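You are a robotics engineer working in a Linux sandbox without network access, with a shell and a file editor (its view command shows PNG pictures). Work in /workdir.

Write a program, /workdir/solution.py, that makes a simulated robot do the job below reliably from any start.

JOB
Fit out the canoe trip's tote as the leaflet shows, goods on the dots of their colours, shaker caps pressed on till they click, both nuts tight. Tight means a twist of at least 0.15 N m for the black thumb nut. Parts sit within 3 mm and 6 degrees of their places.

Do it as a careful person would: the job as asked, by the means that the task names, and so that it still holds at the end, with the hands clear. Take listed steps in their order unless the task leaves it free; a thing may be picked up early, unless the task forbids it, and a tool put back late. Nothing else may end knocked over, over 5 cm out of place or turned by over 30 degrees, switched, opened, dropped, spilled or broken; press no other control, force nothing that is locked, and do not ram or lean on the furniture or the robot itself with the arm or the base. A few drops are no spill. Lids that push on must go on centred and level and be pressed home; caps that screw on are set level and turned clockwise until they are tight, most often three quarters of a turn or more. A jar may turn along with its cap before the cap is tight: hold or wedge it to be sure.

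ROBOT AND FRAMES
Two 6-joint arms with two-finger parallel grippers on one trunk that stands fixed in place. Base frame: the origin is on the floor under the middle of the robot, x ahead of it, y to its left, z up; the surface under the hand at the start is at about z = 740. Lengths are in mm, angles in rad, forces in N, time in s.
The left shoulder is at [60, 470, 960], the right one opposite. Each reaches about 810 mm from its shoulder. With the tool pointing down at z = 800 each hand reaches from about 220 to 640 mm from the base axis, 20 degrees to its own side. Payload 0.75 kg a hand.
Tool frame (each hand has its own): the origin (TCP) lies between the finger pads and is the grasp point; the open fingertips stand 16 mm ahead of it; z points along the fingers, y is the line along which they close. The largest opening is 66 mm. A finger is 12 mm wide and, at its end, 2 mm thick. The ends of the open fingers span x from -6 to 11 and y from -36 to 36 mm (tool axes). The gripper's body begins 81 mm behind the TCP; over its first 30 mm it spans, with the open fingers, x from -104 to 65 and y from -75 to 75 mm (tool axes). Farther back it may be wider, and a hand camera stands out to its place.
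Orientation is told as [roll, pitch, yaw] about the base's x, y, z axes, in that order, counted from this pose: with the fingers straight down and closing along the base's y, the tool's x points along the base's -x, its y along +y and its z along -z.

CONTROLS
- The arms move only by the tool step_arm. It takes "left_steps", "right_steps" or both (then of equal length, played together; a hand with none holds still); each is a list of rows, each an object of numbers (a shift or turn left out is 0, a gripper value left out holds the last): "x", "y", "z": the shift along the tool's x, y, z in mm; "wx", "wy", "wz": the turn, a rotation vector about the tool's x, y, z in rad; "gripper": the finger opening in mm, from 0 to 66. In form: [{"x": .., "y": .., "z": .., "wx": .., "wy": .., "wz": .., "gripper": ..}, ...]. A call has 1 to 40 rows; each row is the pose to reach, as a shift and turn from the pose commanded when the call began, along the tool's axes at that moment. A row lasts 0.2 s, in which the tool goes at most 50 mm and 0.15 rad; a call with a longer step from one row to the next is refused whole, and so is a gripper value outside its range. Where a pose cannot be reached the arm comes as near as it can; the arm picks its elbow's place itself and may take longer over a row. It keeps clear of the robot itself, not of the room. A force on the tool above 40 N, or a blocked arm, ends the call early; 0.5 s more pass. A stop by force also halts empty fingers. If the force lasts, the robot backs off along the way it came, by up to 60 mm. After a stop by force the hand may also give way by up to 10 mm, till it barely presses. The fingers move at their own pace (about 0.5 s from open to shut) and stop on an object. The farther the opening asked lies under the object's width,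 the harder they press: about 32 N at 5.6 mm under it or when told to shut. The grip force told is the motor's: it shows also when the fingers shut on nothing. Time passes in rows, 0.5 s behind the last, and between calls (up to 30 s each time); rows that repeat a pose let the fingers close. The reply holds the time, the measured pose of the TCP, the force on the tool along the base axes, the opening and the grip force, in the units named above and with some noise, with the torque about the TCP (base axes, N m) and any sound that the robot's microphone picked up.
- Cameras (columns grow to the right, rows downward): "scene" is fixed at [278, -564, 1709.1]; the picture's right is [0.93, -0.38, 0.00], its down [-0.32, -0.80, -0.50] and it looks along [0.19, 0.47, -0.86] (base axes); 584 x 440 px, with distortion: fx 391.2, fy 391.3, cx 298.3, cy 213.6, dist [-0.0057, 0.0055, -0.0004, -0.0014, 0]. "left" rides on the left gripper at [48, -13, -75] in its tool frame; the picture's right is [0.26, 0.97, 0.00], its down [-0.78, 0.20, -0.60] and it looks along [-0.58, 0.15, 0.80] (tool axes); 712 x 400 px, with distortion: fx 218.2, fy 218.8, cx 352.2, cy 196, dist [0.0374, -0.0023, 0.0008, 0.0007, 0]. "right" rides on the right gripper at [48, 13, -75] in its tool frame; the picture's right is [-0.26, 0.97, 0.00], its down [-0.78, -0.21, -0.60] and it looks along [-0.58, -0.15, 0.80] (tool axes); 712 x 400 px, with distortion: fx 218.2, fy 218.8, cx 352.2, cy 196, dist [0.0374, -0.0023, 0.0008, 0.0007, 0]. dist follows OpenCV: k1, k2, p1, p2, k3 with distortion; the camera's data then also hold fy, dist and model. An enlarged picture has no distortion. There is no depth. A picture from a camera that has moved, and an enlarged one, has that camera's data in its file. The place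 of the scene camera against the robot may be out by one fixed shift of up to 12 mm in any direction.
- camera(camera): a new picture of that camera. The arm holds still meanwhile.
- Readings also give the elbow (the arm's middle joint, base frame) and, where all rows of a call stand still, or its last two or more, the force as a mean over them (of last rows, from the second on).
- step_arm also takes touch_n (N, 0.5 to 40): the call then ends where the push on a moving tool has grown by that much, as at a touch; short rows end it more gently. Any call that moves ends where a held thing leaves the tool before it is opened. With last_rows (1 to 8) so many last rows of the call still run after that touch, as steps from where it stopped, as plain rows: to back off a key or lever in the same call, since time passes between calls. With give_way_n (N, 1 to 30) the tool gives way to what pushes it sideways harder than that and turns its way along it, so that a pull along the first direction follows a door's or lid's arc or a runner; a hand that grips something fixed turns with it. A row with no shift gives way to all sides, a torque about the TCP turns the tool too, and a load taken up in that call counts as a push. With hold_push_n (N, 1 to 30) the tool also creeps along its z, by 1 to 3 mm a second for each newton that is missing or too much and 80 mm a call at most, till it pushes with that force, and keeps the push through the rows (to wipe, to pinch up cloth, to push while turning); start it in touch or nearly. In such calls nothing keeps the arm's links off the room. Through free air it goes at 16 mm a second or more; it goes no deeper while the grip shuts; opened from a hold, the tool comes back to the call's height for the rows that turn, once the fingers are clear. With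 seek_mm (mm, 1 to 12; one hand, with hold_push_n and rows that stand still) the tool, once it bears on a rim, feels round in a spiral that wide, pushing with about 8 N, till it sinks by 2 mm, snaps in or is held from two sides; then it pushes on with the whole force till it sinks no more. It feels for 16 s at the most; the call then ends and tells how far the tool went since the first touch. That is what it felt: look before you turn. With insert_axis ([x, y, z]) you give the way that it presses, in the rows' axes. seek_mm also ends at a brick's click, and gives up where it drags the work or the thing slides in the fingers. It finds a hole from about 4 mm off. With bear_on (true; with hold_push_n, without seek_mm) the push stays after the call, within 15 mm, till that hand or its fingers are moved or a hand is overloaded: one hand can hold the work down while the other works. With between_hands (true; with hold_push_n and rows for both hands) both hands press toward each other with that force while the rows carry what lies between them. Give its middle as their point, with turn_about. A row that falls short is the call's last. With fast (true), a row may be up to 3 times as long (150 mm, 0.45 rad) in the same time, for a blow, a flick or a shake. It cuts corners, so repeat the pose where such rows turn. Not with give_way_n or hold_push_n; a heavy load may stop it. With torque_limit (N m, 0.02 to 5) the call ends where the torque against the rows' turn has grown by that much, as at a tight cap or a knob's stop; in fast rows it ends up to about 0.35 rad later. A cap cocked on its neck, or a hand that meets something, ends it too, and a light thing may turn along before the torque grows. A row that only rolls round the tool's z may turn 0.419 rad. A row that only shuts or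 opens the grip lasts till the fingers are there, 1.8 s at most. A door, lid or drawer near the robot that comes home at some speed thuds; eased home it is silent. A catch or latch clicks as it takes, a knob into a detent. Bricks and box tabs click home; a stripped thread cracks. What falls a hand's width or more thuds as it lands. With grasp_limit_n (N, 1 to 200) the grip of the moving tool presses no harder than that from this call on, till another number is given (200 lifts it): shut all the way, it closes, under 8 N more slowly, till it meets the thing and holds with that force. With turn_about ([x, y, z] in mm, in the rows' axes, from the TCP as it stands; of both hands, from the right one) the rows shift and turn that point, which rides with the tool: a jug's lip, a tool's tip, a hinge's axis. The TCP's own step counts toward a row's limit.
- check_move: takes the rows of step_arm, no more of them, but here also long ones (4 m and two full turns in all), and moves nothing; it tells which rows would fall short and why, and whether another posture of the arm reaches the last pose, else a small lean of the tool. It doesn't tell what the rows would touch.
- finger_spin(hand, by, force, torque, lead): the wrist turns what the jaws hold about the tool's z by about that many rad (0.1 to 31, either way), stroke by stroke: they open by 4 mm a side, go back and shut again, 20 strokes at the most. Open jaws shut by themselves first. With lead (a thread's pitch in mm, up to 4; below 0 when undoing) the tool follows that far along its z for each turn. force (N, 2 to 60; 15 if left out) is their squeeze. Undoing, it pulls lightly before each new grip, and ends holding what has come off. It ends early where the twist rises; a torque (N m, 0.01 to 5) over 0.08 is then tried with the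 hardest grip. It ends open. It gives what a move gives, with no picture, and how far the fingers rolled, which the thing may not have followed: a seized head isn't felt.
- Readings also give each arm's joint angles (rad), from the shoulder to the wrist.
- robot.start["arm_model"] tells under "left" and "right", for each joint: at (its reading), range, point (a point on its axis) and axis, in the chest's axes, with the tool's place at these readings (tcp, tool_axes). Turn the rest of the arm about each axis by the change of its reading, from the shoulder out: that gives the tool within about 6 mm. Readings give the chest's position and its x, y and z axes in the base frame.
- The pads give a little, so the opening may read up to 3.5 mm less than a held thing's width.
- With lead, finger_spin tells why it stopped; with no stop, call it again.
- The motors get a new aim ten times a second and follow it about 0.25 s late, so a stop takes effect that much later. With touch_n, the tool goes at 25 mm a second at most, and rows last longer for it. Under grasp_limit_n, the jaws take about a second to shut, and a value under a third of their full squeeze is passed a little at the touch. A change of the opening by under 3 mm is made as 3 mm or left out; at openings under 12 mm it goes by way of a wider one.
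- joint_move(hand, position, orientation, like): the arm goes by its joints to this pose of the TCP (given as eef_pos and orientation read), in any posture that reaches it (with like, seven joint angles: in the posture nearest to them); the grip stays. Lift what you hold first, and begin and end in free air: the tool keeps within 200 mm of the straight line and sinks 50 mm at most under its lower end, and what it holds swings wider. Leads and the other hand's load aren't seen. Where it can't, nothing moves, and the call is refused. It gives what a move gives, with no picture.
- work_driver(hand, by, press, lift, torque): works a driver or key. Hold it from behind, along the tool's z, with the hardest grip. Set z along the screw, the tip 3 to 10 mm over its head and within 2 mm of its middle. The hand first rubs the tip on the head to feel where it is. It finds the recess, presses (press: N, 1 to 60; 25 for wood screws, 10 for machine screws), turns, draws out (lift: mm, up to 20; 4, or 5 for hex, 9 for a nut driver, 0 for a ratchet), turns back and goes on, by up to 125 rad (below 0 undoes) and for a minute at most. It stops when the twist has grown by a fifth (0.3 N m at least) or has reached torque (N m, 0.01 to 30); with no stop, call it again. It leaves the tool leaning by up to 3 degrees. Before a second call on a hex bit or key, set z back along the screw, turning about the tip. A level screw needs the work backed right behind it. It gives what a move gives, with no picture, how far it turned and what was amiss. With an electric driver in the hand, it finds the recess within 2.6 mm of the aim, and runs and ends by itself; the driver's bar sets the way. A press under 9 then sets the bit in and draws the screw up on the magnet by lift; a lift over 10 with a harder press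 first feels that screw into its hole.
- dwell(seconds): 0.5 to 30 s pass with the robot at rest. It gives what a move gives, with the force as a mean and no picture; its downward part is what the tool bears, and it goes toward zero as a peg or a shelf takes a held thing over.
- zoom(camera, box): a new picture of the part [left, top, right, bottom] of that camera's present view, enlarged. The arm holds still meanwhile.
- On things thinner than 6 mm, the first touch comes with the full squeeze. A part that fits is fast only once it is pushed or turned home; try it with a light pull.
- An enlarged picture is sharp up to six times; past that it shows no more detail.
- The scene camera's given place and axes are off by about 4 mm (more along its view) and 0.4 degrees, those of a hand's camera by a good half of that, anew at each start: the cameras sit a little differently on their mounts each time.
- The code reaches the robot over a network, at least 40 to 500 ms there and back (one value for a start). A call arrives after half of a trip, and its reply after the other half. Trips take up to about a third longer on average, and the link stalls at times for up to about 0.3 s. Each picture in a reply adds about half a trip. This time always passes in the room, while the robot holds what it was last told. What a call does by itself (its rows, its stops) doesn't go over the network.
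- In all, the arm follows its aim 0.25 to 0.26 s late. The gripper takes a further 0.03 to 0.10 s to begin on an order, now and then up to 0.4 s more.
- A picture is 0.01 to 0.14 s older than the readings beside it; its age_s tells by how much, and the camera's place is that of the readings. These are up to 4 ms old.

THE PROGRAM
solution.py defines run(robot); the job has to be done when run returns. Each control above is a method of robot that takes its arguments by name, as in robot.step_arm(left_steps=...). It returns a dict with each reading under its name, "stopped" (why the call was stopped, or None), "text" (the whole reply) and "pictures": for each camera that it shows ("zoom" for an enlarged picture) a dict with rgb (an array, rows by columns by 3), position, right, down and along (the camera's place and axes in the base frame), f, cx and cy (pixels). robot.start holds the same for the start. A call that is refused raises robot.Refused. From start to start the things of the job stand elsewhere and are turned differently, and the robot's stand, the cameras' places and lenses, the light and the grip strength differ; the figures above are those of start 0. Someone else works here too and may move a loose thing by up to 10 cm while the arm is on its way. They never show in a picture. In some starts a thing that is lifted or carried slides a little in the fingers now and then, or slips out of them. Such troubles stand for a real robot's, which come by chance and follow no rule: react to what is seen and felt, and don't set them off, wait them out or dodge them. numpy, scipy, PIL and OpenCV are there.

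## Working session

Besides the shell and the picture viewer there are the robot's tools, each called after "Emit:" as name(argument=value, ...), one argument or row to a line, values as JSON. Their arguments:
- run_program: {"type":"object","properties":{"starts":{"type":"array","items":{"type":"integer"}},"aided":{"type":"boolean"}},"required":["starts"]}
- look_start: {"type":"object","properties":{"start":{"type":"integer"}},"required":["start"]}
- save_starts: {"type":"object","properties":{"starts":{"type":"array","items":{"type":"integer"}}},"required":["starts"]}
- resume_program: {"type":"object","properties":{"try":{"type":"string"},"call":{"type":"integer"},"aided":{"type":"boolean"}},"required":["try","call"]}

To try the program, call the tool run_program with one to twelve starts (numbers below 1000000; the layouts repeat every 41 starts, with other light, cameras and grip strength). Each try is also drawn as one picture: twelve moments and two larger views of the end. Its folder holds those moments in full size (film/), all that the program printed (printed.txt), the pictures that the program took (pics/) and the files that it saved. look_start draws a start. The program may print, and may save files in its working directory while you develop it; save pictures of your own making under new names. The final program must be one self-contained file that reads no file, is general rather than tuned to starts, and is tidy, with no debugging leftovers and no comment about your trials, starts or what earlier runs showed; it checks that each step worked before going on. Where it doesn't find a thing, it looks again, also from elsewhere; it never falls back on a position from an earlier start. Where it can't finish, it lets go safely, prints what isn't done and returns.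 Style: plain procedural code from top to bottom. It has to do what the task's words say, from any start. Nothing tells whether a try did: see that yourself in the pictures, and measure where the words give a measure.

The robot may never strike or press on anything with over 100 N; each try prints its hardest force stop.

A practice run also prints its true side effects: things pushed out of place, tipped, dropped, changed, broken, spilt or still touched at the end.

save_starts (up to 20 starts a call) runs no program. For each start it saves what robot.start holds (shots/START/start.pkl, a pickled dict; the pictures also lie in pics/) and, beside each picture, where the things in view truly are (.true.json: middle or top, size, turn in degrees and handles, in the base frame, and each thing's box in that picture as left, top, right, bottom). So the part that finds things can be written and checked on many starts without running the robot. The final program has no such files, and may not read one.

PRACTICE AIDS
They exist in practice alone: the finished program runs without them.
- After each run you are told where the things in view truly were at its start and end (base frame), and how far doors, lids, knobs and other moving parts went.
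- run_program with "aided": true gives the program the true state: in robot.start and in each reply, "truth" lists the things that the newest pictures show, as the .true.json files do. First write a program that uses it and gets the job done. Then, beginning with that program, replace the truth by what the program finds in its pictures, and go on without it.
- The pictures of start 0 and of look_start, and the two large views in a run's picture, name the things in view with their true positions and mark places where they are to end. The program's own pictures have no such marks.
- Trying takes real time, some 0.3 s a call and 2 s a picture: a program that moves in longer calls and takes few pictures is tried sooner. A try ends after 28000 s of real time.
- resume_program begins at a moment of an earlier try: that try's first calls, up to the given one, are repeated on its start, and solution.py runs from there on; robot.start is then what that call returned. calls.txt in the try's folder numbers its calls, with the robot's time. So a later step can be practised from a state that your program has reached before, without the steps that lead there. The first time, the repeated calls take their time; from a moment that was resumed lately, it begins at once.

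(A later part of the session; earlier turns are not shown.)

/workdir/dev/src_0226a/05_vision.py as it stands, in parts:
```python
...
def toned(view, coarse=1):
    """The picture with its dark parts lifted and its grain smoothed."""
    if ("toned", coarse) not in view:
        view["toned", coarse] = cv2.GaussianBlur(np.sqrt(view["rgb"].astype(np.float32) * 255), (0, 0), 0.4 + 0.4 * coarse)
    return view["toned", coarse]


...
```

```bash
cd /workdir/dev; cat src/08_plan.py src/09_handle.py
```

```text
# ---------------------------------------------------------------- choosing grips

# For each kind: the places along it and the heights at which the fingers may pinch it, its width there, its top,
# and how high over its seat in the tote it is clear of all around.
HOLDS = {
    "long divider": ((-46, -33, -20, 20, 33, 46), (42,), 5.0, 60.0, 58.0),
    "short divider": ((-44, -36, -28, -21, 21, 28, 36, 44), (42, 49), 5.0, 60.0, 75.0),
    "bar": ((-50, -25, 0, 25, 50), (9.5,), 24.0, 16.0, 41.0),
    "flask": ((0,), (66, 76), 48.6, 114.0, 72.0),
    "tin": ((0,), (66, 76), 46.6, 95.0, 72.0),
    "shaker": ((0,), (60, 67), 47.8, 84.0, 72.0),
    "capped shaker": ((0,), (60, 67, 80), 47.8, 89.0, 72.0),
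    "cap": ((0,), (10,), 47.6, 14.0, 35.0),
    "nut": ((0,), (8.5,), 27.3, 12.0, 30.0),
}
LEANS = np.radians([0, 6, 12, 18, 24, 30, 36, 42, 48, 54, 60, 66])


def grip_at(x, z, lean, aside=1.5):
    """The tool's pose in a thing's frame when the ends of the fingers pinch the point (x, 0, z)."""
    return pose((x, 0, z), pointing_down(0.0, lean)) @ pose((-aside, 0, -10))


def grips_of(kind):
    """The ways to hold a kind of thing, with their costs, the best first."""
    places, heights, *_ = HOLDS[kind]
    grips = []
    for lean in np.unique(np.concatenate([LEANS, -LEANS])):
        for x in places:
            for z in heights:
                low = max(z, 2.0 + 6.5 * math.cos(lean) + 7 * abs(math.sin(lean)))
                grips.append(((lean / 0.6) ** 2 + (x / 90) ** 2 + (z - heights[0]) / 100, lean,
                              grip_at(x, low, lean, 0.0 if kind == "nut" else 1.5)))
    return sorted(grips, key=lambda grip: grip[0])


def site(thing, P, base, among=None):
    """A place on the table or on a base where a thing is taken or left; the fingers go straight up and down by rise."""
    _, heights, width, top, high = HOLDS[thing["kind"]]
    snug = base is not None and base["kind"] != "rack"
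    others = [known for known in among or THINGS if known is not thing]
    return {"thing": thing, "pose": P, "base": base, "stances": {},
            "opening": min(OPEN, width + (7 if snug else 20 if thing["kind"] in ROUND else 12)),
            "rise": high if snug else max(30.0, top - heights[0] + 22),
            "solids": solids_of(others), "finger solids": solids_of([known for known in others if known["kind"] != "table"])}


def source_of(thing):
    return site(thing, thing["pose"], thing.get("on"))


def seat_site(thing, base, seat, among=None):
    """The place where a thing is to end; a nut has to get there in an upright hand."""
    return dict(site(thing, base["pose"] @ seat, base, among), upright=thing["kind"] == "nut")


def room_at(place, hand, q):
    parts = arm_parts(hand, q, place["opening"])
    room = min(room_for(parts[2:3], place["solids"]), off_base(hand, q) - 4)
    return room if room < 0 else min(room, room_for(parts[:2], place["finger solids"]) + 2.5)


def stances(place, hand, lean, grip):
    """The turns of the thing about its upright at which this hand can work at the place with this grip, and their costs."""
    key = hand, grip.tobytes()
    if key not in place["stances"]:
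        found = place["stances"][key] = []
        turns = np.arange(0, 360, 10 if place["thing"]["kind"] in ROUND else 180)
        for turn in np.radians(() if lean and place.get("upright") else turns):
            P = place["pose"] @ pose(axes=rot_z(turn))
            T = P @ grip
            if np.linalg.norm(apply(T, (0, 0, -WRIST_TO_TCP)) - SHOULDER[hand]) > 620:
                continue
            q, top = joints_for(hand, T, 0.08), joints_for(hand, shifted(T, place["rise"] * UP), 0.02)
            room = -1 if q is None or top is None or np.abs(q - top).max() > 0.9 else room_at(place, hand, q)
            if room > 4.5:
                cost = 0.08 * max(0.0, 11 - room) + 0.02 * q[5] ** 2 + 0.03 * q[3] ** 2 + 2 * max(0.0, 0.62 - top[2])
                found.append({"cost": cost, "pose": P, "q": q})
    return place["stances"][key]


def best_carry(source, target, limit=9.0, hands=HANDS):
    """The best hand, grip and stances for carrying a thing from one place to another; None if there is none."""
    best = None
    for cost, lean, grip in grips_of(source["thing"]["kind"]):
        for hand in hands:
            if cost < limit and stances(source, hand, lean, grip):
                for b in stances(target, hand, lean, grip):
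                    for a in stances(source, hand, lean, grip):
                        total = cost + a["cost"] + b["cost"] + 0.03 * (a["q"][5] - b["q"][5]) ** 2
                        if total < limit:
                            limit, best = total, {"cost": total, "hand": hand, "grip": grip, "from": a, "to": b, "onto": target}
    return best


def free_spots(thing):
    """Poses on the table where the thing would stand well clear of all others."""
    table, skin_points = named("table")[0]["pose"], skin_of(thing)
    yaws, room = ((0.0,), 24) if thing["kind"] in ROUND else (np.radians(range(0, 180, 30)), 16)
    solids = solids_of([known for known in THINGS if known is not thing and known["kind"] != "table"])
    spots = [table @ flat(x, y, yaw, 0.0) for x in range(45, 420, 25) for y in range(-575, 576, 25) for yaw in yaws]
    return [flat(*P[:2, 3], yaw_of(P)) for P in spots
            if on_table(apply(P, skin_points), 15, 430) and gap(apply(P, skin_points), solids) > room]


def perches():
    """Flat tops in the tote, on which a cap or a nut may wait for the other hand."""
    tops = {"capped shaker": (0,), "tin": (0,), "bar": (-50, 0, 50)}
    return [pose(apply(rider["pose"], (x, 0, HOLDS[rider["kind"]][3])))
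            for rider in riders_of(named("tote")[0]) for x in tops.get(rider["kind"], ())]


def on_table(points, near, far):
    """Whether the points lie over the table, between these distances from its front edge."""
    x, y, _ = apply(inverse(named("table")[0]["pose"]), points).T
    return x.min() > near and x.max() < far and np.abs(y).max() < 625


def beyond(hand, P):
    """How far a place lies outside the ring in which the hand works upright."""
    distance = np.linalg.norm((P[:3, 3] - SHOULDER[hand])[:2])
    return max(0.0, distance - 555, 330 - distance)


def relay(source, spots, target, hand, limit):
    """The best carry to one of the first spots from which the hand goes on to the target, or lifts the thing if there is none."""
    best, tried = None, []
    for P in spots:
        if len(tried) < 12 and all(np.linalg.norm(P[:3, 3] - other[:3, 3]) > 45 for other in tried):
            tried.append(P)
            spot = site(source["thing"], P, named("tote")[0] if P[2, 3] > TABLE + WALL else None)
            onward = best_carry(spot, target or spot, limit, [hand])
            there = onward and best_carry(source, spot, (limit - onward["cost"]) / 0.6)
            if there:
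                limit, best = 0.6 * there["cost"] + onward["cost"], there
    return best


def next_carry(thing, target):
    """The next carry toward a place: right to it, or to a spot on the table from which the hands manage better."""
    source = source_of(thing)
    direct, first, second = best_carry(source, target), best_carry(source, source), best_carry(target, target)
    if thing["kind"] not in ROUND or not first or not second or direct and direct["cost"] < 0.6 * first["cost"] + second["cost"] + 1:
        return direct
    slack = beyond(first["hand"], source["pose"])
    spots = free_spots(thing) + (perches() if thing["kind"] in ("cap", "nut") else [])
    spots.sort(key=lambda P: 2 * beyond(second["hand"], P) + max(0.0, beyond(first["hand"], P) - slack)
               + 0.1 * np.linalg.norm(P[:3, 3] - source["pose"][:3, 3]))
    shared = sorted(spots, key=lambda P: sum(beyond(hand, P) ** 2 for hand in HANDS))
    return (relay(source, spots, target, second["hand"], direct["cost"] - 0.8 if direct else 9.0) or direct
            or relay(source, shared, None, second["hand"], 9.0))


# ---------------------------------------------------------------- looking, taking and leaving

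SLIDES = ([(0, 0, turn) for turn in range(-28, 29, 4) if turn]
          + [(x, z, turn) for x in (-5, 0, 5) for z in (-4, 0, 4, 8) for turn in (-6, 0, 6) if x or z])


def corners_of(thing):
    return apply(thing["pose"], np.vstack(SHAPES[thing["kind"]]["corners"]))


def around(P, half, height):
    return apply(P, [(a * half, b * half, z) for a in (-1, 1) for b in (-1, 1) for z in (0, height)])


def level(thing):
    put(thing, flat(*thing["pose"][:2, 3], yaw_of(thing["pose"])))


def fit_standing(views, thing, doubt=2.5):
    """Fit a thing that stands on the table, with all that is on it; raises Trouble if it isn't there."""
    level(thing)
    group = [thing] + [rider for rider in riders_of(thing)]
    entry = loose(thing, (doubt, doubt, 0.3 if thing["kind"] == "bar" else 0.8), (0.15, 0.15, 0.0 if thing["kind"] in ROUND else 0.3 * doubt))
    shares = fit(views, group, [entry])
    dbg('    fit', thing['name'], overall(shares), sum(n for _, n in shares), 'moved', six(inverse(entry['first']) @ thing['pose']))  #DBG
    if overall(shares) < 0.42:
        put(thing, entry["first"])
        raise Trouble(f"the {thing['name']} isn't where it was")


def fit_rider(views, thing):
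    """Fit a thing by itself on the base on which it stands; returns the share of its edges that were found."""
    entry = loose(thing, (2, 2, 0.3), (0.2, 0.2, 0))
    share = overall(fit(views, [thing], [entry]))
    dbg('    rider', thing['name'], share, thing['pose'][:3, 3] - entry['first'][:3, 3])  #DBG
    if share < 0.4:
        thing["pose"] = entry["first"]
    return share


def fit_held(views, hand, base=None):
    """Fit the thing in the hand, which may have slid in the fingers, and the one that it is going to.

    Returns the share of the held thing's edges that were found.
    """
    held, T = ARMS[hand]["held"], tool(hand)
    pinch, group = T @ pose((0, 0, 10)), [] if base is None else [base] + riders_of(base)
    first = held["pose"]

    def in_fingers():
        return loose(held, (1.5, 0.3, 1.5), (0.3, 1.5, 0.3), pinch)

    def fit_all():
        free = [in_fingers()] + [loose(view, 1.5, 0.3, T) for view in views if view["hand"] != hand]
        if base is not None:
            level(base)
            free.append(loose(base, (2, 2, 0.8), (0.15, 0.15, 0.6), pose((*T[:2, 3], TABLE))))
        shares = fit(views, [held] + group, free)
        dbg('    held', held['name'], np.array(shares[0]), overall(shares[1:]), 'slid', six(inverse(pinch) @ held['pose'] @ inverse(first) @ pinch), 'base', six(inverse(free[-1]['about']) @ free[-1]['item']['pose'] @ inverse(free[-1]['first']) @ free[-1]['about']))  #DBG
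        if base is not None and overall(shares[1:]) < 0.4:
            put(base, free[-1]["first"])
            raise Trouble(f"the {base['name']} isn't where it was")
        return overall(shares[:1])

    share = fit_all()
    if share < 0.6 or len(views) > 1 and share < 0.75:
        tries = [(share + 0.08, held["pose"])]
        for x, z, turn in SLIDES:
            held["pose"] = pinch @ pose((x, 0, z), rot_y(math.radians(turn))) @ inverse(pinch) @ first
            tries.append((overall(fit(views, [held], [in_fingers()])), held["pose"]))
        held["pose"] = max(tries, key=lambda entry: entry[0])[1]
        share = fit_all()
    held["in hand"] = inverse(T) @ held["pose"]
    return share


def check_held(views, hand, base):
    if fit_held(views, hand, base) < 0.4:
        raise Trouble(f"the {ARMS[hand]['held']['name']} doesn't show in the fingers")


def watch(hand, points, toward, distance=280.0):
    """Move a free hand to where its camera sees as many of the points as it can, looking roughly along toward."""
    rng, middle, stands = np.random.default_rng(4), points.mean(0), []
    solids, blinds = obstacles(hand), solids_of(THINGS + other_arm(hand), -0.6)
    for _ in range(500):
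        yaw, pitch = rng.uniform(-math.pi, math.pi), rng.uniform(0.5, 1.3)
        sight = math.cos(pitch) * heading(yaw) - math.sin(pitch) * UP
        eye = middle - sight * distance * rng.uniform(0.8, 1.5)
        T = lookout(hand, middle, eye, yaw + rng.normal() * 0.6)
        q = joints_for(hand, T, 0.1)
        if q is not None and T[2, 3] > TABLE + 190 and T[2, 2] < -0.45:
            view = wide_view(hand, T)
            seen = in_frame(view, project(view, points), 20) & ~hidden(points, eye, blinds) & ~hidden(points, eye, solids_of(fingers(T, OPEN), 2.0))
            stands.append((3 * seen.mean() + abs(sight @ toward) - np.linalg.norm(eye - middle) / distance, q))
    open_wide(hand)
    stands = [q for _, q in sorted(stands, key=lambda stand: -stand[0]) if room_for(moving_parts(hand, q), solids) >= FAR]
    for q in stands[:6]:
        legs = route(hand, ARMS[hand]["aim"], q)
        if legs:
            return follow(hand, legs)
    raise Trouble(f"the {hand} hand finds no place to look from")


def open_wide(hand):
    if ARMS[hand]["width"] < OPEN - 3:
        set_fingers(hand, OPEN)


def grasp(thing, hand, grip, opening, rise, width):
    """Look at the thing from right above, and grip it where it is that wide."""
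    arm = ARMS[hand]
    travel(hand, posture(hand, shifted(thing["pose"] @ grip, rise * UP)))
    open_wide(hand)
    views = [snap(hand, corners_of(thing), 15)]
    fit_standing(views, thing.get("on") or thing)
    if thing.get("on"):
        fit_rider(views, thing)
    if opening < OPEN - 3:
        set_fingers(hand, opening)
    T = thing["pose"] @ grip
    glide(hand, shifted(T, 12 * UP))
    settle(hand, T, [(0, 0, 10)], 0.6 if thing["kind"] == "nut" else 1.0)
    close_on(hand, width)
    dbg('  gripped', thing['name'], arm['width'], six(inverse(T) @ tool(hand)))  #DBG
    if abs(arm["width"] + 1.2 - width) > 3.0:
        set_fingers(hand, opening)
        glide(hand, shifted(T, rise * UP))
        raise Trouble(f"the {thing['name']} isn't in the fingers")
    seat = inverse(tool(hand)) @ thing["pose"]
    thing["in hand"] = shifted(seat, (0, -(seat @ grip @ (0, 0, 10, 1))[1], 0))
    arm["held"] = thing


def take(thing, plan):
    """Grip the thing as planned, and lift it."""
    hand, place = plan["hand"], source_of(thing)
    thing["pose"] = plan["from"]["pose"]
    grasp(thing, hand, plan["grip"], place["opening"], place["rise"], HOLDS[thing["kind"]][2])
    thing.update(home=(thing["pose"], thing.get("on")), on=None)
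    lift(hand, place["rise"])


def lift(hand, rise):
    """Take the fingers straight up; at the end of the arm's reach the hand leans for it."""
    path = [raised(hand, ARMS[hand]["q"], height) for height in np.linspace(0, rise, 2 + int(rise / 10))[1:]]
    path = [q for q in path if q is not None]
    if path and not sweep(hand, path, 15.0):
        raise Trouble(f"the {hand} hand was stopped on its way up")


def let_go(hand, opening, rise):
    """Open the fingers and lift them straight off the thing."""
    ARMS[hand]["held"] = None
    set_fingers(hand, min(OPEN, opening))
    lift(hand, rise)


def over(hand, P, height):
    """The tool pose that holds the thing in the hand that high over the pose P."""
    return shifted(P @ inverse(ARMS[hand]["held"]["in hand"]), height * UP)


def hover(hand, P, height, marks, within):
    """Bring the held thing that high over P, with its marks right to within that much sideways."""
    settle(hand, over(hand, P, height), apply(ARMS[hand]["held"]["in hand"], marks), within)


def lower(hand, P, height, pace=6.0):
    """Push the held thing down to that height over P; returns how far over P it got."""
    if not glide(hand, over(hand, P, height), pace, pressing=True):
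        raise Trouble(f"the {hand} hand was stopped on its way down")
    dbg('    lower', height, six(inverse(P) @ ARMS[hand]['held']['pose']), ARMS[hand]['force'])  #DBG
    return ARMS[hand]["held"]["pose"][2, 3] - P[2, 3]


def off_by(thing, P, marks=((0, 0, 0),)):
    """How far the thing's marks lie from their places, sideways and in height."""
    miss = apply(thing["pose"], marks) - apply(P, marks)
    return np.linalg.norm(miss[:, :2], axis=1).max(), np.abs(miss[:, 2]).max()


def stand(hand, P, within):
    """Stand the held thing down at P; it is lifted and set down again while it lands too far off."""
    for attempt in range(5):
        hover(hand, P, 3, [(0, 0, 0)], 0.7 * within)
        height = lower(hand, P, -2.5, 4.0)
        if height > 4.0:
            raise Trouble(f"the {ARMS[hand]['held']['name']} doesn't go down")
        if off_by(ARMS[hand]["held"], P)[0] < within * (1 + 0.15 * attempt):
            return


def enter(hand, P, mouth, ends):
    """Feed the held thing into guides that begin at the height mouth; returns whether it went in."""
    for _ in range(5):
        hover(hand, P, mouth + 3, ends, 0.6)
        if lower(hand, P, mouth - 7, 2.0) < mouth - 4.5:
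            return True
    return False


def leave(hand, P, base):
    """Let go of the held thing, which stands at about P."""
    thing = ARMS[hand]["held"]
    thing.update(on=base, pose=pose((*thing["pose"][:2, 3], P[2, 3]), P[:3, :3]))
    place = source_of(thing)
    let_go(hand, place["opening"], place["rise"])


def set_down(hand, P, base):
    """Stand the held thing at P, on the table or on a base."""
    thing = ARMS[hand]["held"]
    travel(hand, posture(hand, over(hand, P, site(thing, P, base)["rise"])))
    fit_held([snap(hand, corners_of(thing), 15)], hand)
    if "divider" in thing["kind"]:
        enter(hand, P, 14, [(-50, 0, 0), (50, 0, 0)])
    else:
        hover(hand, P, 6, [(0, 0, 0)], 1.5)
    lower(hand, P, -3, 3.0)
    leave(hand, P, base)


def fetch(thing, base, seat):
    """Bring the thing into the hand that can take it to its seat on the base; returns that hand and the seat as turned for it."""
    for _ in range(5):
        target = seat_site(thing, base, seat)
        plan = next_carry(thing, target)
        if plan is None:
            raise Trouble(f"no hand can bring the {thing['name']} to its place")
        dbg('plan', thing['name'], plan['hand'], plan['cost'], 180 - math.degrees(tilt_of(plan['grip'])), plan['onto'] is not target, plan['to']['pose'][:3, 3])  #DBG
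        turned = inverse(base["pose"]) @ plan["to"]["pose"]
        take(thing, plan)
        if plan["onto"] is target:
            return plan["hand"], turned
        set_down(plan["hand"], plan["to"]["pose"], plan["onto"]["base"])
    raise Trouble(f"the {thing['name']} doesn't get to its place")
```

```bash
cd /workdir/dev; grep -n "KEEP k1[89]\|KEEP k2\|TROUBLE" ../runs/032_start4/dbg.txt | cut -c1-200; awk '/KEEP k18/,0' ../runs/032_start4/dbg.txt | sed -E 's/\[\[([0-9.]+, [0-9.]+)\](, \[[0-9., ]+\])*\]/[\1]/; s/ sd .*//; s/np.float32//; s/ +/ /g' | cut -c1-170 | head -120
```

```text
79:[133 221s] KEEP k2
427:[865 1627s] KEEP k18
444:[901 1712s] KEEP k19
454:[922 1758s] KEEP k20
463:[944 1807s] TROUBLE the nut isn't in the fingers ['carry_out', 'tighten_nut', 'run_down']
516:[1057 1995s] TROUBLE the nut isn't in the fingers ['carry_out', 'tighten_nut', 'run_down']
528:[1116 2081s] TROUBLE the nut is tight before it is down ['carry_out', 'tighten_nut']
552:[1200 2228s] KEEP k21
590:[1279 2400s] TROUBLE the nut is tight before it is down ['carry_out', 'tighten_nut']
[865 1627s] KEEP k18
[865 1627s] plan nut left 0.01 0.0 True [253.54, 50.87, 740.0]
[869 1641s] fit nut 0.66 192 moved [0.03, -0.96, 2.77, 0.05, -0.09, 0.0]
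[872 1645s] settle left 1 0.49 [0.4]
[873 1648s] gripped nut 26.7 [0.32, -0.02, 0.21, -0.03, 0.24, 0.23]
[876 1656s] held nut [0.73, 165.0] 0.0 slid [0.03, 0.34, -0.12, -0.04, -0.31, -0.0] base [0.03, 0.34, -0.12, -0.04, -0.31, -0.0]
[878 1660s] settle left 2 0.88 [1.33]
[879 1662s] lower -3 [0.52, 0.15, 2.55, -0.46, -0.15, 0.38] [-1.7, 2.7, 8.9]
[881 1666s] plan nut right 0.35 0.0 False [426.63, -89.19, 906.39]
[884 1676s] fit nut 0.65 194 moved [-0.64, -0.12, 2.49, -0.01, -0.06, 0.0]
[888 1682s] settle right 2 0.64 [0.91]
[889 1684s] gripped nut 26.7 [-0.18, -0.12, -0.22, 0.19, 0.0, 0.34]
[892 1694s] held nut [0.91, 160.0] 0.69 slid [0.7, 0.14, 0.04, 0.13, -0.71, 0.0] base [-0.51, -0.59, -0.19, 0.16, -0.11, -0.13]
[895 1700s] settle right 2 0.51 [-0.94]
[896 1701s] lower 5 [-0.15, 0.21, 8.47, 0.29, -0.07, -0.14] [-1.0, -1.1, 10.3]
[899 1709s] held nut [0.81, 140.0] 0.8 slid [-0.49, 0.03, -0.49, 0.14, 0.1, 0.0] base [0.11, 0.01, -0.47, 0.09, -0.32, 0.04]
[899 1709s] started 1.2 7.81
[901 1712s] KEEP k19
[901 1712s] plan nut left 0.35 0.0 False [428.08, 202.48, 906.02]
[905 1722s] fit nut 0.57 192 moved [-0.98, -0.79, 2.65, 0.05, -0.08, -0.0]
[910 1730s] settle left 3 0.15 [0.67]
[911 1733s] gripped nut 26.9 [1.93, -0.24, 1.47, 0.56, 0.31, 0.1]
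[914 1741s] held nut [0.95, 149.0] 0.76 slid [0.41, 0.26, -0.08, 0.13, -0.15, -0.01] base [-0.09, 0.08, -0.44, 0.03, 0.34, 0.13]
[916 1745s] settle left 1 0.38 [0.32]
[917 1746s] lower 5 [0.19, 0.86, 9.24, -0.19, 0.25, 0.13] [-3.1, 2.4, 8.2]
[920 1754s] held nut [0.82, 130.0] 0.72 slid [0.05, -0.03, -0.34, 0.06, -0.16, 0.0] base [0.54, 0.15, -0.11, -0.04, 0.16, -0.12]
[920 1754s] started 0.64 8.09
[922 1758s] KEEP k20
[927 1770s] fit tote 0.74 819 moved [0.24, -0.94, 0.01, 0.01, 0.07, 0.02]
[927 1770s] nut height 0.83 [0.01, -0.04, 7.91]
[933 1781s] settle right 3 0.68 [-0.47]
[935 1786s] turned 1.7 True 0.03 [0.34, -1.16, 7.54] 26.5
[936 1790s] turned 3.39 True 0.05 [-0.81, -0.66, 7.22] 26.2
[937 1793s] turned 5.06 True 0.03 [-0.5, 0.39, 6.92] 26.2
[942 1802s] settle right 1 0.62 [0.61]
[944 1807s] turned 6.75 True -0.02 [-0.37, -0.26, 6.44] 0.0
[944 1807s] TROUBLE the nut isn't in the fingers ['carry_out', 'tighten_nut', 'run_down']
[944 1807s] KEEP trouble943
[992 1869s] search tote []
[992 1869s] search tote [0.5]
[994 1880s] fit tote 0.71 812 moved [0.26, -0.28, -0.36, 0.09, 0.17, -0.16]
[994 1880s] nut height 0.85 [-0.1, 0.06, 7.45]
[1000 1891s] settle right 3 0.74 [0.12]
[1002 1894s] !! right ['stopped in row 3 (right hand): the torque grew by the amount asked; the commanded pose is now the measured one']
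[1002 1894s] turned 0.11 False -0.05 [-0.65, -0.27, 7.52] 26.2
[1003 1896s] twist 0.1 -0.05
[1004 1897s] twist 0.13 -0.05
[1005 1899s] twist 0.17 -0.05
[1006 1900s] twist 0.11 -0.05
[1007 1902s] twist 0.11 -0.05
[1008 1903s] twist 0.1 -0.05
[1009 1904s] twist 0.13 -0.05
[1010 1906s] twist 0.12 -0.05
[1011 1907s] twist 0.06 -0.05
[1012 1909s] twist 0.14 -0.05
[1013 1910s] twist 0.13 -0.05
[1014 1914s] turned 1.81 True 0.04 [0.43, 0.61, 7.54] 26.2
[1015 1920s] turned 3.51 True 0.16 [0.08, -0.23, 7.62] 26.0
[1016 1921s] twist 0.08 0.04
[1017 1923s] twist 0.1 0.04
[1018 1924s] twist 0.07 0.04
[1019 1926s] twist 0.09 0.04
[1020 1927s] twist 0.14 0.04
[1021 1928s] twist 0.11 0.04
[1022 1930s] twist 0.23 0.04
[1023 1931s] twist 0.07 0.04
[1024 1932s] twist 0.09 0.04
[1025 1934s] twist 0.07 0.04
[1026 1935s] twist 0.05 0.04
[1027 1937s] turned 3.95 True 0.04 [-0.22, -0.37, 7.83] 26.0
[1033 1947s] settle right 2 0.66 [0.33]
[1035 1954s] turned 5.66 True 0.04 [-2.89, -2.11, 7.45] 26.2
[1036 1958s] turned 7.36 True 0.08 [-5.58, -0.3, 7.63] 26.0
[1037 1960s] !! right ['stopped in row 4 (right hand): the torque grew by the amount asked; the commanded pose is now the measured one']
[1037 1960s] turned 7.71 False -0.12 [-5.38, 0.22, 7.72] 26.2
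[1038 1962s] twist 0.06 0.04
[1039 1963s] twist 0.12 0.04
[1040 1964s] twist 0.06 0.04
[1041 1966s] twist 0.06 0.04
[1042 1967s] twist 0.01 0.04
[1043 1968s] twist 0.05 0.04
[1044 1970s] twist 0.06 0.04
[1045 1971s] twist 0.02 0.04
[1046 1973s] twist 0.03 0.04
[1047 1974s] twist 0.04 0.04
[1048 1976s] twist 0.05 0.04
[1049 1978s] turned 8.47 True 0.1 [-3.86, 2.33, 7.73] 26.0
[1055 1989s] settle right 2 0.27 [-1.16]
[1057 1995s] turned 10.16 True 0.04 [-2.04, -1.27, 5.73] 0.0
[1057 1995s] TROUBLE the nut isn't in the fingers ['carry_out', 'tighten_nut', 'run_down']
[1057 1995s] KEEP trouble1056
[1103 2054s] search tote []
[1103 2054s] search tote [0.5099999904632568]
[1105 2065s] fit tote 0.61 897 moved [0.1, -0.67, -0.21, 0.04, 0.39, -0.03]
[1105 2065s] nut height 0.73 [-0.48, -0.15, 6.14]
[1109 2072s] settle right 1 0.01 [-1.33]
[1111 2075s] !! right ['stopped in row 3 (right hand): the torque grew by the amount asked; the commanded pose is now the measured one']
[1111 2075s] turned 0.28 False -0.21 [-0.21, 0.34, 7.87] 26.0
[1112 2077s] twist 0.3 -0.21
[1116 2081s] fit tote 0.7 918 moved [0.56, 0.29, 0.32, -0.13, -0.02, -0.04]
[1116 2081s] nut height 0.81 [0.36, -0.66, 5.17]
[1116 2081s] TROUBLE the nut is tight before it is down ['carry_out', 'tighten_nut']
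[1116 2081s] KEEP trouble1115
[1163 2145s] fit tote 0.67 882 moved [0.4, -0.45, -0.16, -0.14, -0.04, -0.1]
[1163 2145s] nut height 0.82 [0.28, -0.64, 5.02]
[1168 2154s] settle right 2 0.87 [-1.06]
[1170 2159s] turned 1.7 True 0.06 [-0.81, 0.03, 8.03] 26.9
[1171 2163s] turned 3.41 True 0.05 [-0.49, -0.08, 7.84] 26.9
[1172 2166s] turned 5.05 True 0.08 [-0.61, -0.42, 7.54] 26.9
[1177 2175s] settle right 1 0.32 [-0.07]
[1179 2188s] turned 6.74 True 0.07 [-0.11, -2.14, 8.45] 26.2
[1180 2191s] turned 8.45 True 0.06 [-2.36, -0.61, 7.53] 26.2
[1181 2194s] turned 10.09 True 0.1 [-1.04, 1.29, 7.64] 26.2
[1187 2205s] settle right 2 0.55 [-0.47]
[1189 2210s] turned 11.79 True 0.06 [-0.19, -1.42, 8.44] 26.5
[1190 2214s] turned 13.49 True 0.03 [-1.72, -0.71, 8.13] 26.5
[1191 2217s] !! right ['stopped in row 13 (right hand): the torque grew by the amount asked; the commanded pose is now the measured one']
[1191 2217s] turned 15.14 False -0.06 [-0.89, 0.76, 7.94] 26.5
[1192 2218s] twist 0.14 0.06
[1193 2220s] twist 0.2 0.06
```

```bash
cd /workdir/dev; for s in 0 3 6; do echo == $s; awk '/KEEP k20/,0' ../runs/032_start$s/dbg.txt | grep -v "twist\|search\|KEEP tr" | sed -E 's/\[\[([0-9.]+, [0-9.]+)\](, \[[0-9., ]+\])*\]/[\1]/; s/ sd .*//; s/np.float32//; s/ +/ /g' | cut -c1-110 | head -32; done; ls -t u*.py | head -20; grep -l "roll(" u*.py; sed -n 930,946p ../runs/032_start4/calls.txt | cut -c1-250
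```

```text
== 0
[822 1525s] KEEP k20
[827 1536s] fit tote 0.8 765 moved [-0.24, -0.42, -0.04, -0.11, 0.01, 0.05]
[827 1536s] nut height 0.81 [-0.0, 0.05, 7.6]
[832 1546s] settle right 2 0.92 [-0.85]
[834 1551s] turned 1.7 True 0.09 [0.19, -0.75, 8.04] 26.6
[835 1555s] turned 3.4 True 0.06 [-1.09, -0.14, 7.74] 26.6
[836 1558s] turned 5.05 True 0.06 [-0.43, 0.67, 7.21] 26.6
[841 1567s] settle right 1 0.38 [0.15]
[843 1571s] !! right ['stopped in row 4 (right hand): the held thing left the tool; the commanded pose is now 
[843 1571s] turned 5.53 False 0.04 [3.02, -0.81, 8.91] 0.0
[843 1571s] TROUBLE the nut isn't in the fingers ['carry_out', 'tighten_nut', 'run_down']
[894 1642s] fit tote 0.42 781 moved [0.27, -1.46, -2.07, 0.19, -0.06, -1.55]
[894 1642s] nut height 0.23 [-0.27, -0.33, 4.82]
[894 1642s] TROUBLE the nut doesn't show on its stud ['carry_out', 'tighten_nut', 'nut_height']
[940 1703s] fit tote 0.74 779 moved [-0.35, 0.06, 0.33, -0.32, -0.08, 0.05]
[940 1703s] nut height 0.81 [0.1, -0.55, 5.85]
[945 1712s] settle right 2 0.45 [-0.06]
[947 1719s] turned 1.69 True 0.03 [-1.04, -0.91, 8.74] 26.2
[948 1724s] turned 3.39 True 0.04 [-1.72, -0.42, 8.34] 26.2
[949 1727s] turned 5.05 True 0.01 [-1.17, 0.49, 7.93] 26.2
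[954 1735s] settle right 1 0.67 [0.35]
[956 1744s] turned 6.75 True 0.1 [-1.21, -0.12, 7.84] 26.6
[957 1747s] turned 8.45 True 0.07 [-1.01, -0.2, 7.64] 26.6
[958 1750s] turned 10.1 True 0.09 [-1.13, -0.52, 7.35] 26.6
[963 1759s] settle right 1 0.54 [-0.15]
[965 1764s] turned 11.8 True 0.07 [-1.77, -0.87, 6.59] 0.0
[965 1764s] TROUBLE the nut isn't in the fingers ['carry_out', 'tighten_nut', 'run_down']
[1013 1836s] fit tote 0.72 875 moved [-0.19, 0.02, -0.1, -0.26, 0.03, -0.12]
[1013 1836s] nut height 0.75 [-0.09, -0.5, 5.46]
[1018 1845s] settle right 2 0.43 [-0.41]
[1020 1853s] turned 1.7 True 0.06 [-0.68, -0.08, 8.15] 26.6
[1021 1856s] turned 3.4 True 0.05 [-0.99, 0.2, 7.86] 26.6
== 3
[894 1800s] KEEP k20
[899 1813s] fit tote 0.77 786 moved [-0.34, -0.5, -0.33, -0.04, -0.06, 0.05]
[899 1813s] nut height 0.8 [-0.01, 0.02, 8.42]
[903 1820s] settle right 1 0.73 [0.46]
[905 1827s] turned 1.7 True 0.04 [-0.21, -0.03, 8.07] 26.4
[906 1830s] turned 3.4 True 0.03 [0.01, -0.28, 7.81] 26.4
[907 1834s] turned 5.04 True 0.09 [-0.19, -0.71, 7.62] 26.4
[912 1843s] settle right 1 0.74 [0.56]
[914 1848s] !! right ['stopped in row 5 (right hand): the torque grew by the amount asked; the commanded pose 
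[914 1848s] turned 5.57 False -0.08 [3.37, -5.64, 7.53] 15.2
[914 1848s] TROUBLE the nut isn't in the fingers ['carry_out', 'tighten_nut', 'run_down']
[965 1926s] fit tote 0.73 776 moved [-0.11, -0.04, -0.34, -0.12, -0.17, -0.06]
[965 1926s] nut height 0.81 [0.11, -0.11, 8.11]
[970 1936s] settle right 2 0.23 [-0.15]
[972 1943s] turned 1.7 True 0.1 [-0.27, 1.46, 7.92] 26.0
[973 1947s] turned 3.4 True 0.06 [1.47, 0.46, 7.67] 26.0
[974 1950s] turned 5.05 True 0.09 [0.12, -0.94, 7.35] 26.0
[979 1959s] settle right 1 0.69 [-0.08]
[981 1965s] turned 6.76 True 0.04 [-0.49, -0.88, 6.36] 0.0
[981 1965s] TROUBLE the nut isn't in the fingers ['carry_out', 'tighten_nut', 'run_down']
[1029 2042s] fit tote 0.73 806 moved [0.58, -0.16, -0.32, -0.16, -0.29, 0.03]
[1029 2042s] nut height 0.83 [0.32, -0.34, 7.06]
[1034 2052s] settle right 2 0.59 [-0.13]
[1036 2057s] turned 1.7 True 0.09 [-0.24, 0.72, 7.91] 26.4
[1037 2061s] turned 3.4 True 0.1 [0.98, 0.11, 7.85] 26.4
[1038 2064s] turned 5.04 True 0.05 [0.26, -0.85, 7.35] 26.4
[1043 2073s] settle right 1 0.49 [0.49]
[1045 2079s] turned 6.74 True 0.05 [-0.95, -1.88, 5.67] 0.0
[1045 2079s] TROUBLE the nut isn't in the fingers ['carry_out', 'tighten_nut', 'run_down']
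[1093 2157s] fit tote 0.64 930 moved [0.16, -0.48, -0.37, -0.19, -0.37, -0.03]
[1093 2157s] nut height 0.74 [0.59, -0.45, 6.14]
[1098 2167s] settle right 2 0.88 [0.15]
== 6
[879 1712s] KEEP k20
[884 1724s] fit tote 0.77 790 moved [0.73, 0.36, -0.3, -0.05, -0.06, 0.04]
[884 1724s] nut height 0.81 [-0.04, 0.02, 8.33]
[889 1733s] settle right 2 0.59 [-0.8]
[891 1739s] turned 1.69 True 0.08 [-0.05, -0.1, 8.19] 26.2
[892 1742s] turned 3.4 True 0.08 [0.13, -0.22, 8.0] 26.2
[893 1746s] turned 5.04 True 0.06 [0.04, -0.2, 7.7] 26.2
[898 1754s] settle right 1 0.37 [1.29]
[900 1762s] turned 6.74 True 0.07 [-2.44, -3.54, 8.44] 26.2
[901 1765s] turned 8.44 True 0.09 [-5.13, -1.19, 7.89] 26.2
[902 1769s] turned 10.09 True 0.07 [-3.24, 1.67, 7.33] 26.2
[907 1778s] settle right 1 0.9 [0.63]
[909 1785s] turned 11.79 True 0.08 [-1.93, -4.43, 6.37] 26.2
[910 1788s] turned 13.49 True 0.05 [-6.2, -1.13, 6.12] 26.2
[911 1794s] turned 15.12 True 0.08 [-2.83, 3.37, 6.15] 26.2
[916 1803s] settle right 1 0.61 [1.07]
[918 1809s] turned 16.82 True 0.03 [-2.2, -0.85, 4.91] 0.0
[918 1809s] TROUBLE the nut isn't in the fingers ['carry_out', 'tighten_nut', 'run_down']
[968 1883s] fit tote 0.75 812 moved [1.69, 0.17, -0.49, -0.25, -0.33, 0.04]
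[968 1883s] nut height 0.84 [0.14, -0.28, 7.1]
[973 1893s] settle right 2 0.86 [-0.26]
[975 1900s] turned 1.7 True 0.09 [0.17, 1.08, 7.89] 26.9
[976 1904s] turned 3.4 True 0.09 [1.97, 0.15, 7.67] 26.9
[977 1907s] turned 5.05 True 0.06 [0.57, -1.18, 7.1] 26.9
[982 1916s] settle right 1 0.69 [0.5]
[984 1922s] !! right ['stopped in row 7 (right hand): the torque grew by the amount asked; the commanded pose 
[984 1922s] turned 5.84 False -0.09 [-1.35, -5.45, 8.45] 23.0
[996 1941s] turned 7.54 True 0.08 [-7.41, -6.43, 7.94] 22.6
[997 1946s] turned 9.24 True 0.14 [-5.92, 3.65, 7.65] 22.1
[998 1948s] turned 9.52 True 0.11 [-3.9, 3.23, 7.52] 22.1
[1004 1958s] settle right 2 0.86 [-1.38]
[1006 1962s] !! right ['stopped in row 4 (right hand): the torque grew by the amount asked; the commanded pose
u30.py
ulib.py
u6.py
u5.py
u4.py
u3.py
u2.py
u1.py
u6.py
930 1775.0 s step_arm
931 1777.0 s step_arm
932 1779.0 s step_arm
933 1781.0 s step_arm
934 1783.0 s step_arm
935 1786.4 s step_arm
936 1789.8 s step_arm
937 1793.2 s step_arm
938 1794.6 s step_arm
939 1796.5 s step_arm
940 1798.4 s step_arm
941 1799.6 s step_arm
942 1801.6 s step_arm
943 1803.6 s step_arm
944 1807.0 s step_arm
945 1808.4 s step_arm
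946 1809.8 s step_arm
```

```bash
cd /workdir/dev; ls ../runs/032_start4 | head -50; ls ../runs/032_start4/film
```

```text
calls.txt
dbg.txt
film
film.png
k0.pkl
k1.pkl
k10.pkl
k11.pkl
k12.pkl
k13.pkl
k14.pkl
k15.pkl
k16.pkl
k17.pkl
k18.pkl
k19.pkl
k2.pkl
k20.pkl
k21.pkl
k3.pkl
k4.pkl
k5.pkl
k6.pkl
k7.pkl
k8.pkl
k9.pkl
log.pkl
pics
printed.txt
solution.py
trouble1056.pkl
trouble1115.pkl
trouble1278.pkl
trouble943.pkl
00_0s.png
01_49s.png
02_131s.png
03_231s.png
04_364s.png
05_563s.png
06_867s.png
07_1070s.png
08_1318s.png
09_1627s.png
10_2223s.png
11_2484s.png
```

```bash
cd /workdir/dev; cat u6.py; cat u30.py; cat lg.py; sed -n 1,75p src/05_vision.py
```

```text
def roll(hand, by, step=0.4, **options):
    arm = ARMS[hand]
    count = int(abs(by) / step) + 1
    reply = note(STATE['robot'].step_arm(**{hand + '_steps': [{'wz': by * (k + 1) / count} for k in range(count)]}, **options))
    extra = [l for l in reply['text'].split('\n') if not l.startswith(('time_s', 'left_', 'right_', 'chest')) and 'joints allow' not in l]
    if extra: dbg('  !!', extra)
    if reply['stopped']: restart(hand)
    else: arm['aim'] = arm['aim'] + (0, 0, 0, 0, 0, -SIDE[hand] * by)
    return reply['stopped']


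def main():
    hand = 'left'; arm = ARMS[hand]; tote = named('tote')[0]; nut = arm['held']
    P = tote['pose'] @ pose((-STUD_X, 0, POST + 16))
    marks = around(P, 15, 25)
    def say(*a): dbg(*a, apply(tool(hand), (0, 0, 10)) - P[:3, 3], 'q5', arm['q'][5], 'F', arm['force'], 'M', arm['torque'][2], 'w', arm['width'])
    say('start')
    watch('right', marks, 2 * P[:3, 1], 230)
    snap('right', marks, 5)
    total = 0
    for k in range(14):
        by = 2.75 + SIDE[hand] * arm['aim'][5]
        if k < 6:
            stop = roll(hand, by, torque_limit=0.15); total += by
            say('cw', total)
        else:
            if k == 6: keep('near')
            for i in range(18):
                stop = roll(hand, 0.3, 0.06, torque_limit=0.25); total += 0.3
                if i % 4 == 0 or arm['torque'][2] > 0.1 or stop: say('cw', total)
                if stop: break
        if k in (0, 5, 6, 7) or stop: snap('right', marks, 5)
        if stop: break
        set_fingers(hand, 38)
        arm['held'] = None
        roll(hand, -5.5)
        if k in (0, 3, 5):
            settle(hand, pose(P[:3, 3] + (0, 0, 14 - k), pointing_down(yaw_of(tool(hand)) + math.pi)) @ pose((0, 0, -10)), [(0, 0, 10)], 0.6)
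        set_fingers(hand, 0)
    for k in range(14):
        roll(hand, 0.015); say('more')
        if abs(arm['torque'][2]) > 0.4: break
    for k in range(14):
        roll(hand, -0.02); say('less')


def run(robot):
    test(robot, '/workdir/runs/027_start4/nut-146.pkl', main)
def trial(number):
    tote=named('tote')[0]
    x = (number - 1) * PITCH * np.sign(tote["pose"][1, 0])
    thing = next(t for t in named("short divider") if t["on"] is not tote)
    half,high=67.9,75
    hand, seat = fetch(thing, tote, flat(x, 0, math.pi / 2, FLOOR))
    P, ends = tote["pose"] @ seat, [(-half, 0, 0), (half, 0, 0)]
    travel(hand, posture(hand, over(hand, P, high)))
    marks = apply(P, [(x, 0, z) for x in np.linspace(-half - 10, half + 10, 5) for z in (46, high + 60)])
    watch(OTHER[hand], marks, P[:3, 1])
    dbg('grip at', six(inverse(thing['in hand'])))
    def look():
        fit_held([snap(hand, np.vstack([around(tote["pose"] @ seat, 70, 60), around(tote["pose"], 70, 60), corners_of(thing)])),
                  snap(OTHER[hand], marks, 25)], hand, tote)
        dbg('   at', six(inverse(tote["pose"] @ seat) @ thing['pose']))
        return tote["pose"] @ seat
    for k in range(5):
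        dbg('TRY',k)
        P=look(); glide(hand, over(hand,P,high))
        hover(hand,P,63,ends,0.8); lower(hand,P,52,4.0)
        hover(hand,P,46,ends,0.6); lower(hand,P,37,2.0)
        P=look()
        if tilt_of(thing['pose'])<0.03:
            lower(hand,P,23,2.0); P=look()
        glide(hand, over(hand,P,high))
def run(robot):
    s=2 if robot.start['time_s']>380 else 0
    test(robot, f'/workdir/runs/030_start{s}/k{3 if s else 2}.pkl', lambda: trial(1 if s else 0))
"""offline helpers for logs"""
import sys,pickle,os,numpy as np,cv2
sys.path.insert(0,'/workdir')
import solution as S
from solution import *
S.dbg=lambda *a: print(*[np.round(v,2).tolist() if isinstance(v,(np.ndarray,float,np.floating)) else v for v in a])
def load(run):
    L=pickle.load(open(f'/workdir/runs/{run}/log.pkl','rb'))
    V={}
    for e in L:
        if e[0]=='view':
            v=dict(e[1]); v['rgb']=cv2.imdecode(v['rgb'],1); v['things']=e[2]; v['truth']=e[3]; v['trims']=e[4]; V[v['call']]=v
    return L,V
def use(v):
    for h in HANDS: ARMS[h]={'trim':v['trims'][h],'stand':true_stand(h,v['trims'][h])}
    THINGS[:]=v['things']
def save(imgs,name='a',cols=2,scale=1.0):
    imgs=[cv2.resize(i,None,fx=scale,fy=scale,interpolation=cv2.INTER_AREA if scale<1 else cv2.INTER_CUBIC) for i in imgs]
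    h=max(i.shape[0] for i in imgs); w=max(i.shape[1] for i in imgs)
    rows=-(-len(imgs)//cols); out=np.zeros((rows*h,cols*w,3),np.uint8)
    for k,i in enumerate(imgs):
        if i.ndim==2: i=np.dstack([i]*3)
        out[k//cols*h:k//cols*h+i.shape[0],k%cols*w:k%cols*w+i.shape[1]]=np.clip(i,0,255)
    cv2.imwrite(f'/workdir/pics/{name}.png',out[...,::-1])
def lifted(v): return (np.sqrt(v['rgb']/255.)*255).astype(np.uint8)
def overlay(v,things,others=None,lift=False,col=(255,0,255)):
    im=lifted(v) if lift else v['rgb'].copy()
    for t in things:
        _,px,_=outline(v,t,things if others is None else others)
        for p in px: cv2.circle(im,(int(round(p[0]*8)),int(round(p[1]*8))),5,col,-1,cv2.LINE_AA,3)
    cv2.putText(im,str(v['call']),(5,20),0,0.6,(255,255,0),2)
    return im
def rect(v,T,o,a,b,ra,rb,k=4,step=10,lift=True,label=''):
    """image on the plane o + s*a + t*b (frame T); s to the right, t upward"""
    s,t=np.meshgrid(np.arange(ra[0],ra[1],1/k),np.arange(rb[1],rb[0],-1/k))
    P=np.array(o,float)+s[...,None]*np.array(a,float)+t[...,None]*np.array(b,float)
    im=cv2.remap(lifted(v) if lift else v['rgb'],project(v,apply(T,P)).astype(np.float32),None,cv2.INTER_CUBIC)
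    ov=im.copy()
    for x in range(int(np.ceil(ra[0]/step))*step,int(ra[1]),step):
        c=int(round((x-ra[0])*k)); cv2.line(ov,(c,0),(c,im.shape[0]),(0,255,255) if x else (255,0,0),1)
    for y in range(int(np.ceil(rb[0]/step))*step,int(rb[1]),step):
        r=int(round((rb[1]-y)*k)); cv2.line(ov,(0,r),(im.shape[1],r),(0,255,255) if y else (255,0,0),1)
    im=cv2.addWeighted(im,0.7,ov,0.3,0)
    every=step*(1 if step*k>=36 else 2)
    for x in range(int(np.ceil(ra[0]/every))*every,int(ra[1]),every): cv2.putText(im,str(x),(int((x-ra[0])*k)-8,12),0,0.35,(255,255,255),1)
    for y in range(int(np.ceil(rb[0]/every))*every,int(rb[1]),every): cv2.putText(im,str(y),(1,int((rb[1]-y)*k)+4),0,0.35,(255,255,255),1)
    cv2.putText(im,str(v['call'])+label,(30,30),0,0.5,(255,255,0),1)
    return im
def survey_of(run):
    L,V=load(run); vs=[V[c] for c in [e for e in L if e[0]=='survey'][0][1]]; use(vs[-1]); return L,vs
def truth_of(s):
    import json,glob
    d={}
    for f in glob.glob(f'/workdir/shots/{s}/pics/*.true.json'):
        e=json.load(open(f)); e=e if isinstance(e,list) else e.get('things',e)
        for t in e: d[(t['name'],tuple(t['centre']))]=t
    return list(d.values())
def mosaic(vs,z=740,cell=2.5):
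    corner=(150,-750); size=(int(800/cell),int(1500/cell))
    st=[]
    for v in vs:
        im,seen=plan_view(v,z,corner,size,cell); im[~seen]=np.nan; st.append(im)
    st=np.array(st); m=np.nan_to_num(np.nanmedian(st,0)); n=(~np.isnan(st[...,0])).sum(0)
    return m.transpose(1,0,2)[::-1,::-1].copy(),n.T[::-1,::-1]
def jac(hand,q):
    T=forward(hand,q); J=[]
    for j in range(6):
        U=forward(hand,q+1e-5*np.eye(6)[j]); J.append(np.r_[(U[:3,3]-T[:3,3])/1e3,turn_of(pose(axes=U[:3,:3]@T[:3,:3].T))]/1e-5)
    return np.array(J).T
def enter(v):
    """state as it was at a view"""
    use(v); th=[dict(t) for t in v['things']]; THINGS[:]=th
    for t in th:
        if t.get('on') is not None: t['on']=named(t['on']['name'])[0]
    for h in HANDS: ARMS[h].update(held=None,width=66.,q=parking(h))
    ARMS[v['hand']].update(q=v['q'],width=v['width'])
def held_of(v):
    return min((t for t in THINGS if 'in hand' in t),key=lambda t:np.linalg.norm((v['tool']@t['in hand'])[:3,3]-t['pose'][:3,3]))
def state(path):
    arms,things=pickle.load(open('/workdir/runs/'+path+'.pkl','rb'))[:2]; ARMS.update(arms); THINGS[:]=things
def plot(extra=(),name='a'):
    im=np.full((750,1400,3),255,np.uint8); px=lambda p:(int(700-p[1]),int(900-p[0]))
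    for t in [{'kind':'base','pose':np.eye(4)}]+THINGS+list(extra):
        for c in SHAPES[t['kind']]['corners']:
            h=cv2.convexHull(np.array([px(p) for p in apply(t['pose'],c)])); cv2.polylines(im,[h],True,t.get('col',(0,0,0)),1)
        if 'name' in t: cv2.putText(im,t['name'][:6],px(t['pose'][:3,3]),0,0.4,(0,0,255),1)
    for h in HANDS: cv2.circle(im,px(SHOULDER[h]),585,(0,160,0),1)
    save([im],name,1,0.7)
# ---------------------------------------------------------------- pictures and edge fits

WIDE = {"f": 218.2, "cx": 352.2, "cy": 196.0, "size": (712, 400)}


def project(view, points):
    seen = apply(inverse(view["pose"]), points)
    depth = np.maximum(seen[..., 2:], 1e-3)
    return view["f"] * seen[..., :2] / depth + (view["cx"], view["cy"])


def in_frame(view, pixels, margin=3):
    return ((pixels >= margin) & (pixels <= np.array(view["size"]) - 1 - margin)).all(-1)


def wide_view(hand, T):
    return dict(WIDE, pose=T @ true_mount(hand))


def snap(hand, points=None, margin=8):
    """An enlarged picture from a hand's camera, of its whole view or of the part that holds the points."""
    arm = ARMS[hand]
    box = np.array([0, 0, *WIDE["size"]], float)
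    if points is not None:
        view = wide_view(hand, tool(hand))
        pixels = np.clip(project(view, points), 0, WIDE["size"])
        middle, half = (pixels.max(0) + pixels.min(0)) / 2, (pixels.max(0) - pixels.min(0)) / 2 + margin
        half = min(356.0, max(half[0], half[1] * 1.78, 60.0)) * np.array([1, 1 / 1.78])
        middle = np.clip(middle, half, WIDE["size"] - half)
        box = np.concatenate([middle - half, middle + half])
    picture = note(STATE["robot"].zoom(camera=hand, box=[round(v) for v in box]))["pictures"]["zoom"]
    axes = Rotation.from_matrix(np.array([picture["right"], picture["down"], picture["along"]]).T).as_matrix()
    read = pose(picture["position"], axes) @ inverse(MOUNT[hand])
    arm["looks"] += 1
    bias = np.concatenate([read[:3, 3] - arm["read"][:3, 3], turn_of(read @ inverse(arm["read"]))])
    arm["bias"] += (bias - arm["bias"]) / min(arm["looks"], 8)
    q = arm["q"] = backward(hand, read)
    carry_along(hand)
    rgb = np.asarray(picture["rgb"], np.uint8)
    view = {"hand": hand, "q": q, "tool": true_tool(hand, q), "width": arm["width"], "rgb": rgb, "size": rgb.shape[1::-1],
            "f": picture["f"], "cx": picture["cx"], "cy": picture["cy"]}
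    view["pose"] = view["tool"] @ true_mount(hand)
    view["hands"] = fingers(view["tool"], arm["width"]) + other_arm(hand)
    view['call'] = STATE['calls']; LOG.append(('view', {k: (cv2.imencode('.jpg', v, [1, 97])[1] if k == 'rgb' else v) for k, v in view.items()}, [dict(t) for t in THINGS], STATE.get('truth'), {h: ARMS[h]['trim'].copy() for h in HANDS}))  #DBG
    return view


def toned(view, coarse=1):
    """The picture with its dark parts lifted and its grain smoothed."""
    if ("toned", coarse) not in view:
        view["toned", coarse] = cv2.GaussianBlur(np.sqrt(view["rgb"].astype(np.float32) * 255), (0, 0), 0.4 + 0.4 * coarse)
    return view["toned", coarse]


def sampled(image, pixels, outside=None):
    border = {"borderMode": cv2.BORDER_REPLICATE} if outside is None else {"borderValue": (outside,) * 3}
    return cv2.remap(image, pixels.astype(np.float32), None, cv2.INTER_LINEAR, **border)


def covered(view, points):
    """Which of the points lie behind the robot's fingers or its other arm."""
    return hidden(points, view["pose"][:3, 3], solids_of(view["hands"], 0.8))


def outline(view, thing, others):
    """The visible edge points of a thing: their places, their pixels and the edges' normals in the picture."""
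    form, eye = SHAPES[thing["kind"]], view["pose"][:3, 3]
    rows = [form["edges"]]
    near = apply(inverse(thing["pose"]), eye)
    for a, ra, b, rb in form["barrels"]:
        axis = np.subtract(b, a)
        share = (near - a) @ axis / (axis @ axis)
        aside = near - a - share * axis
        reach, radius = np.linalg.norm(aside), ra + (rb - ra) * share
        if abs(radius) < reach:
```

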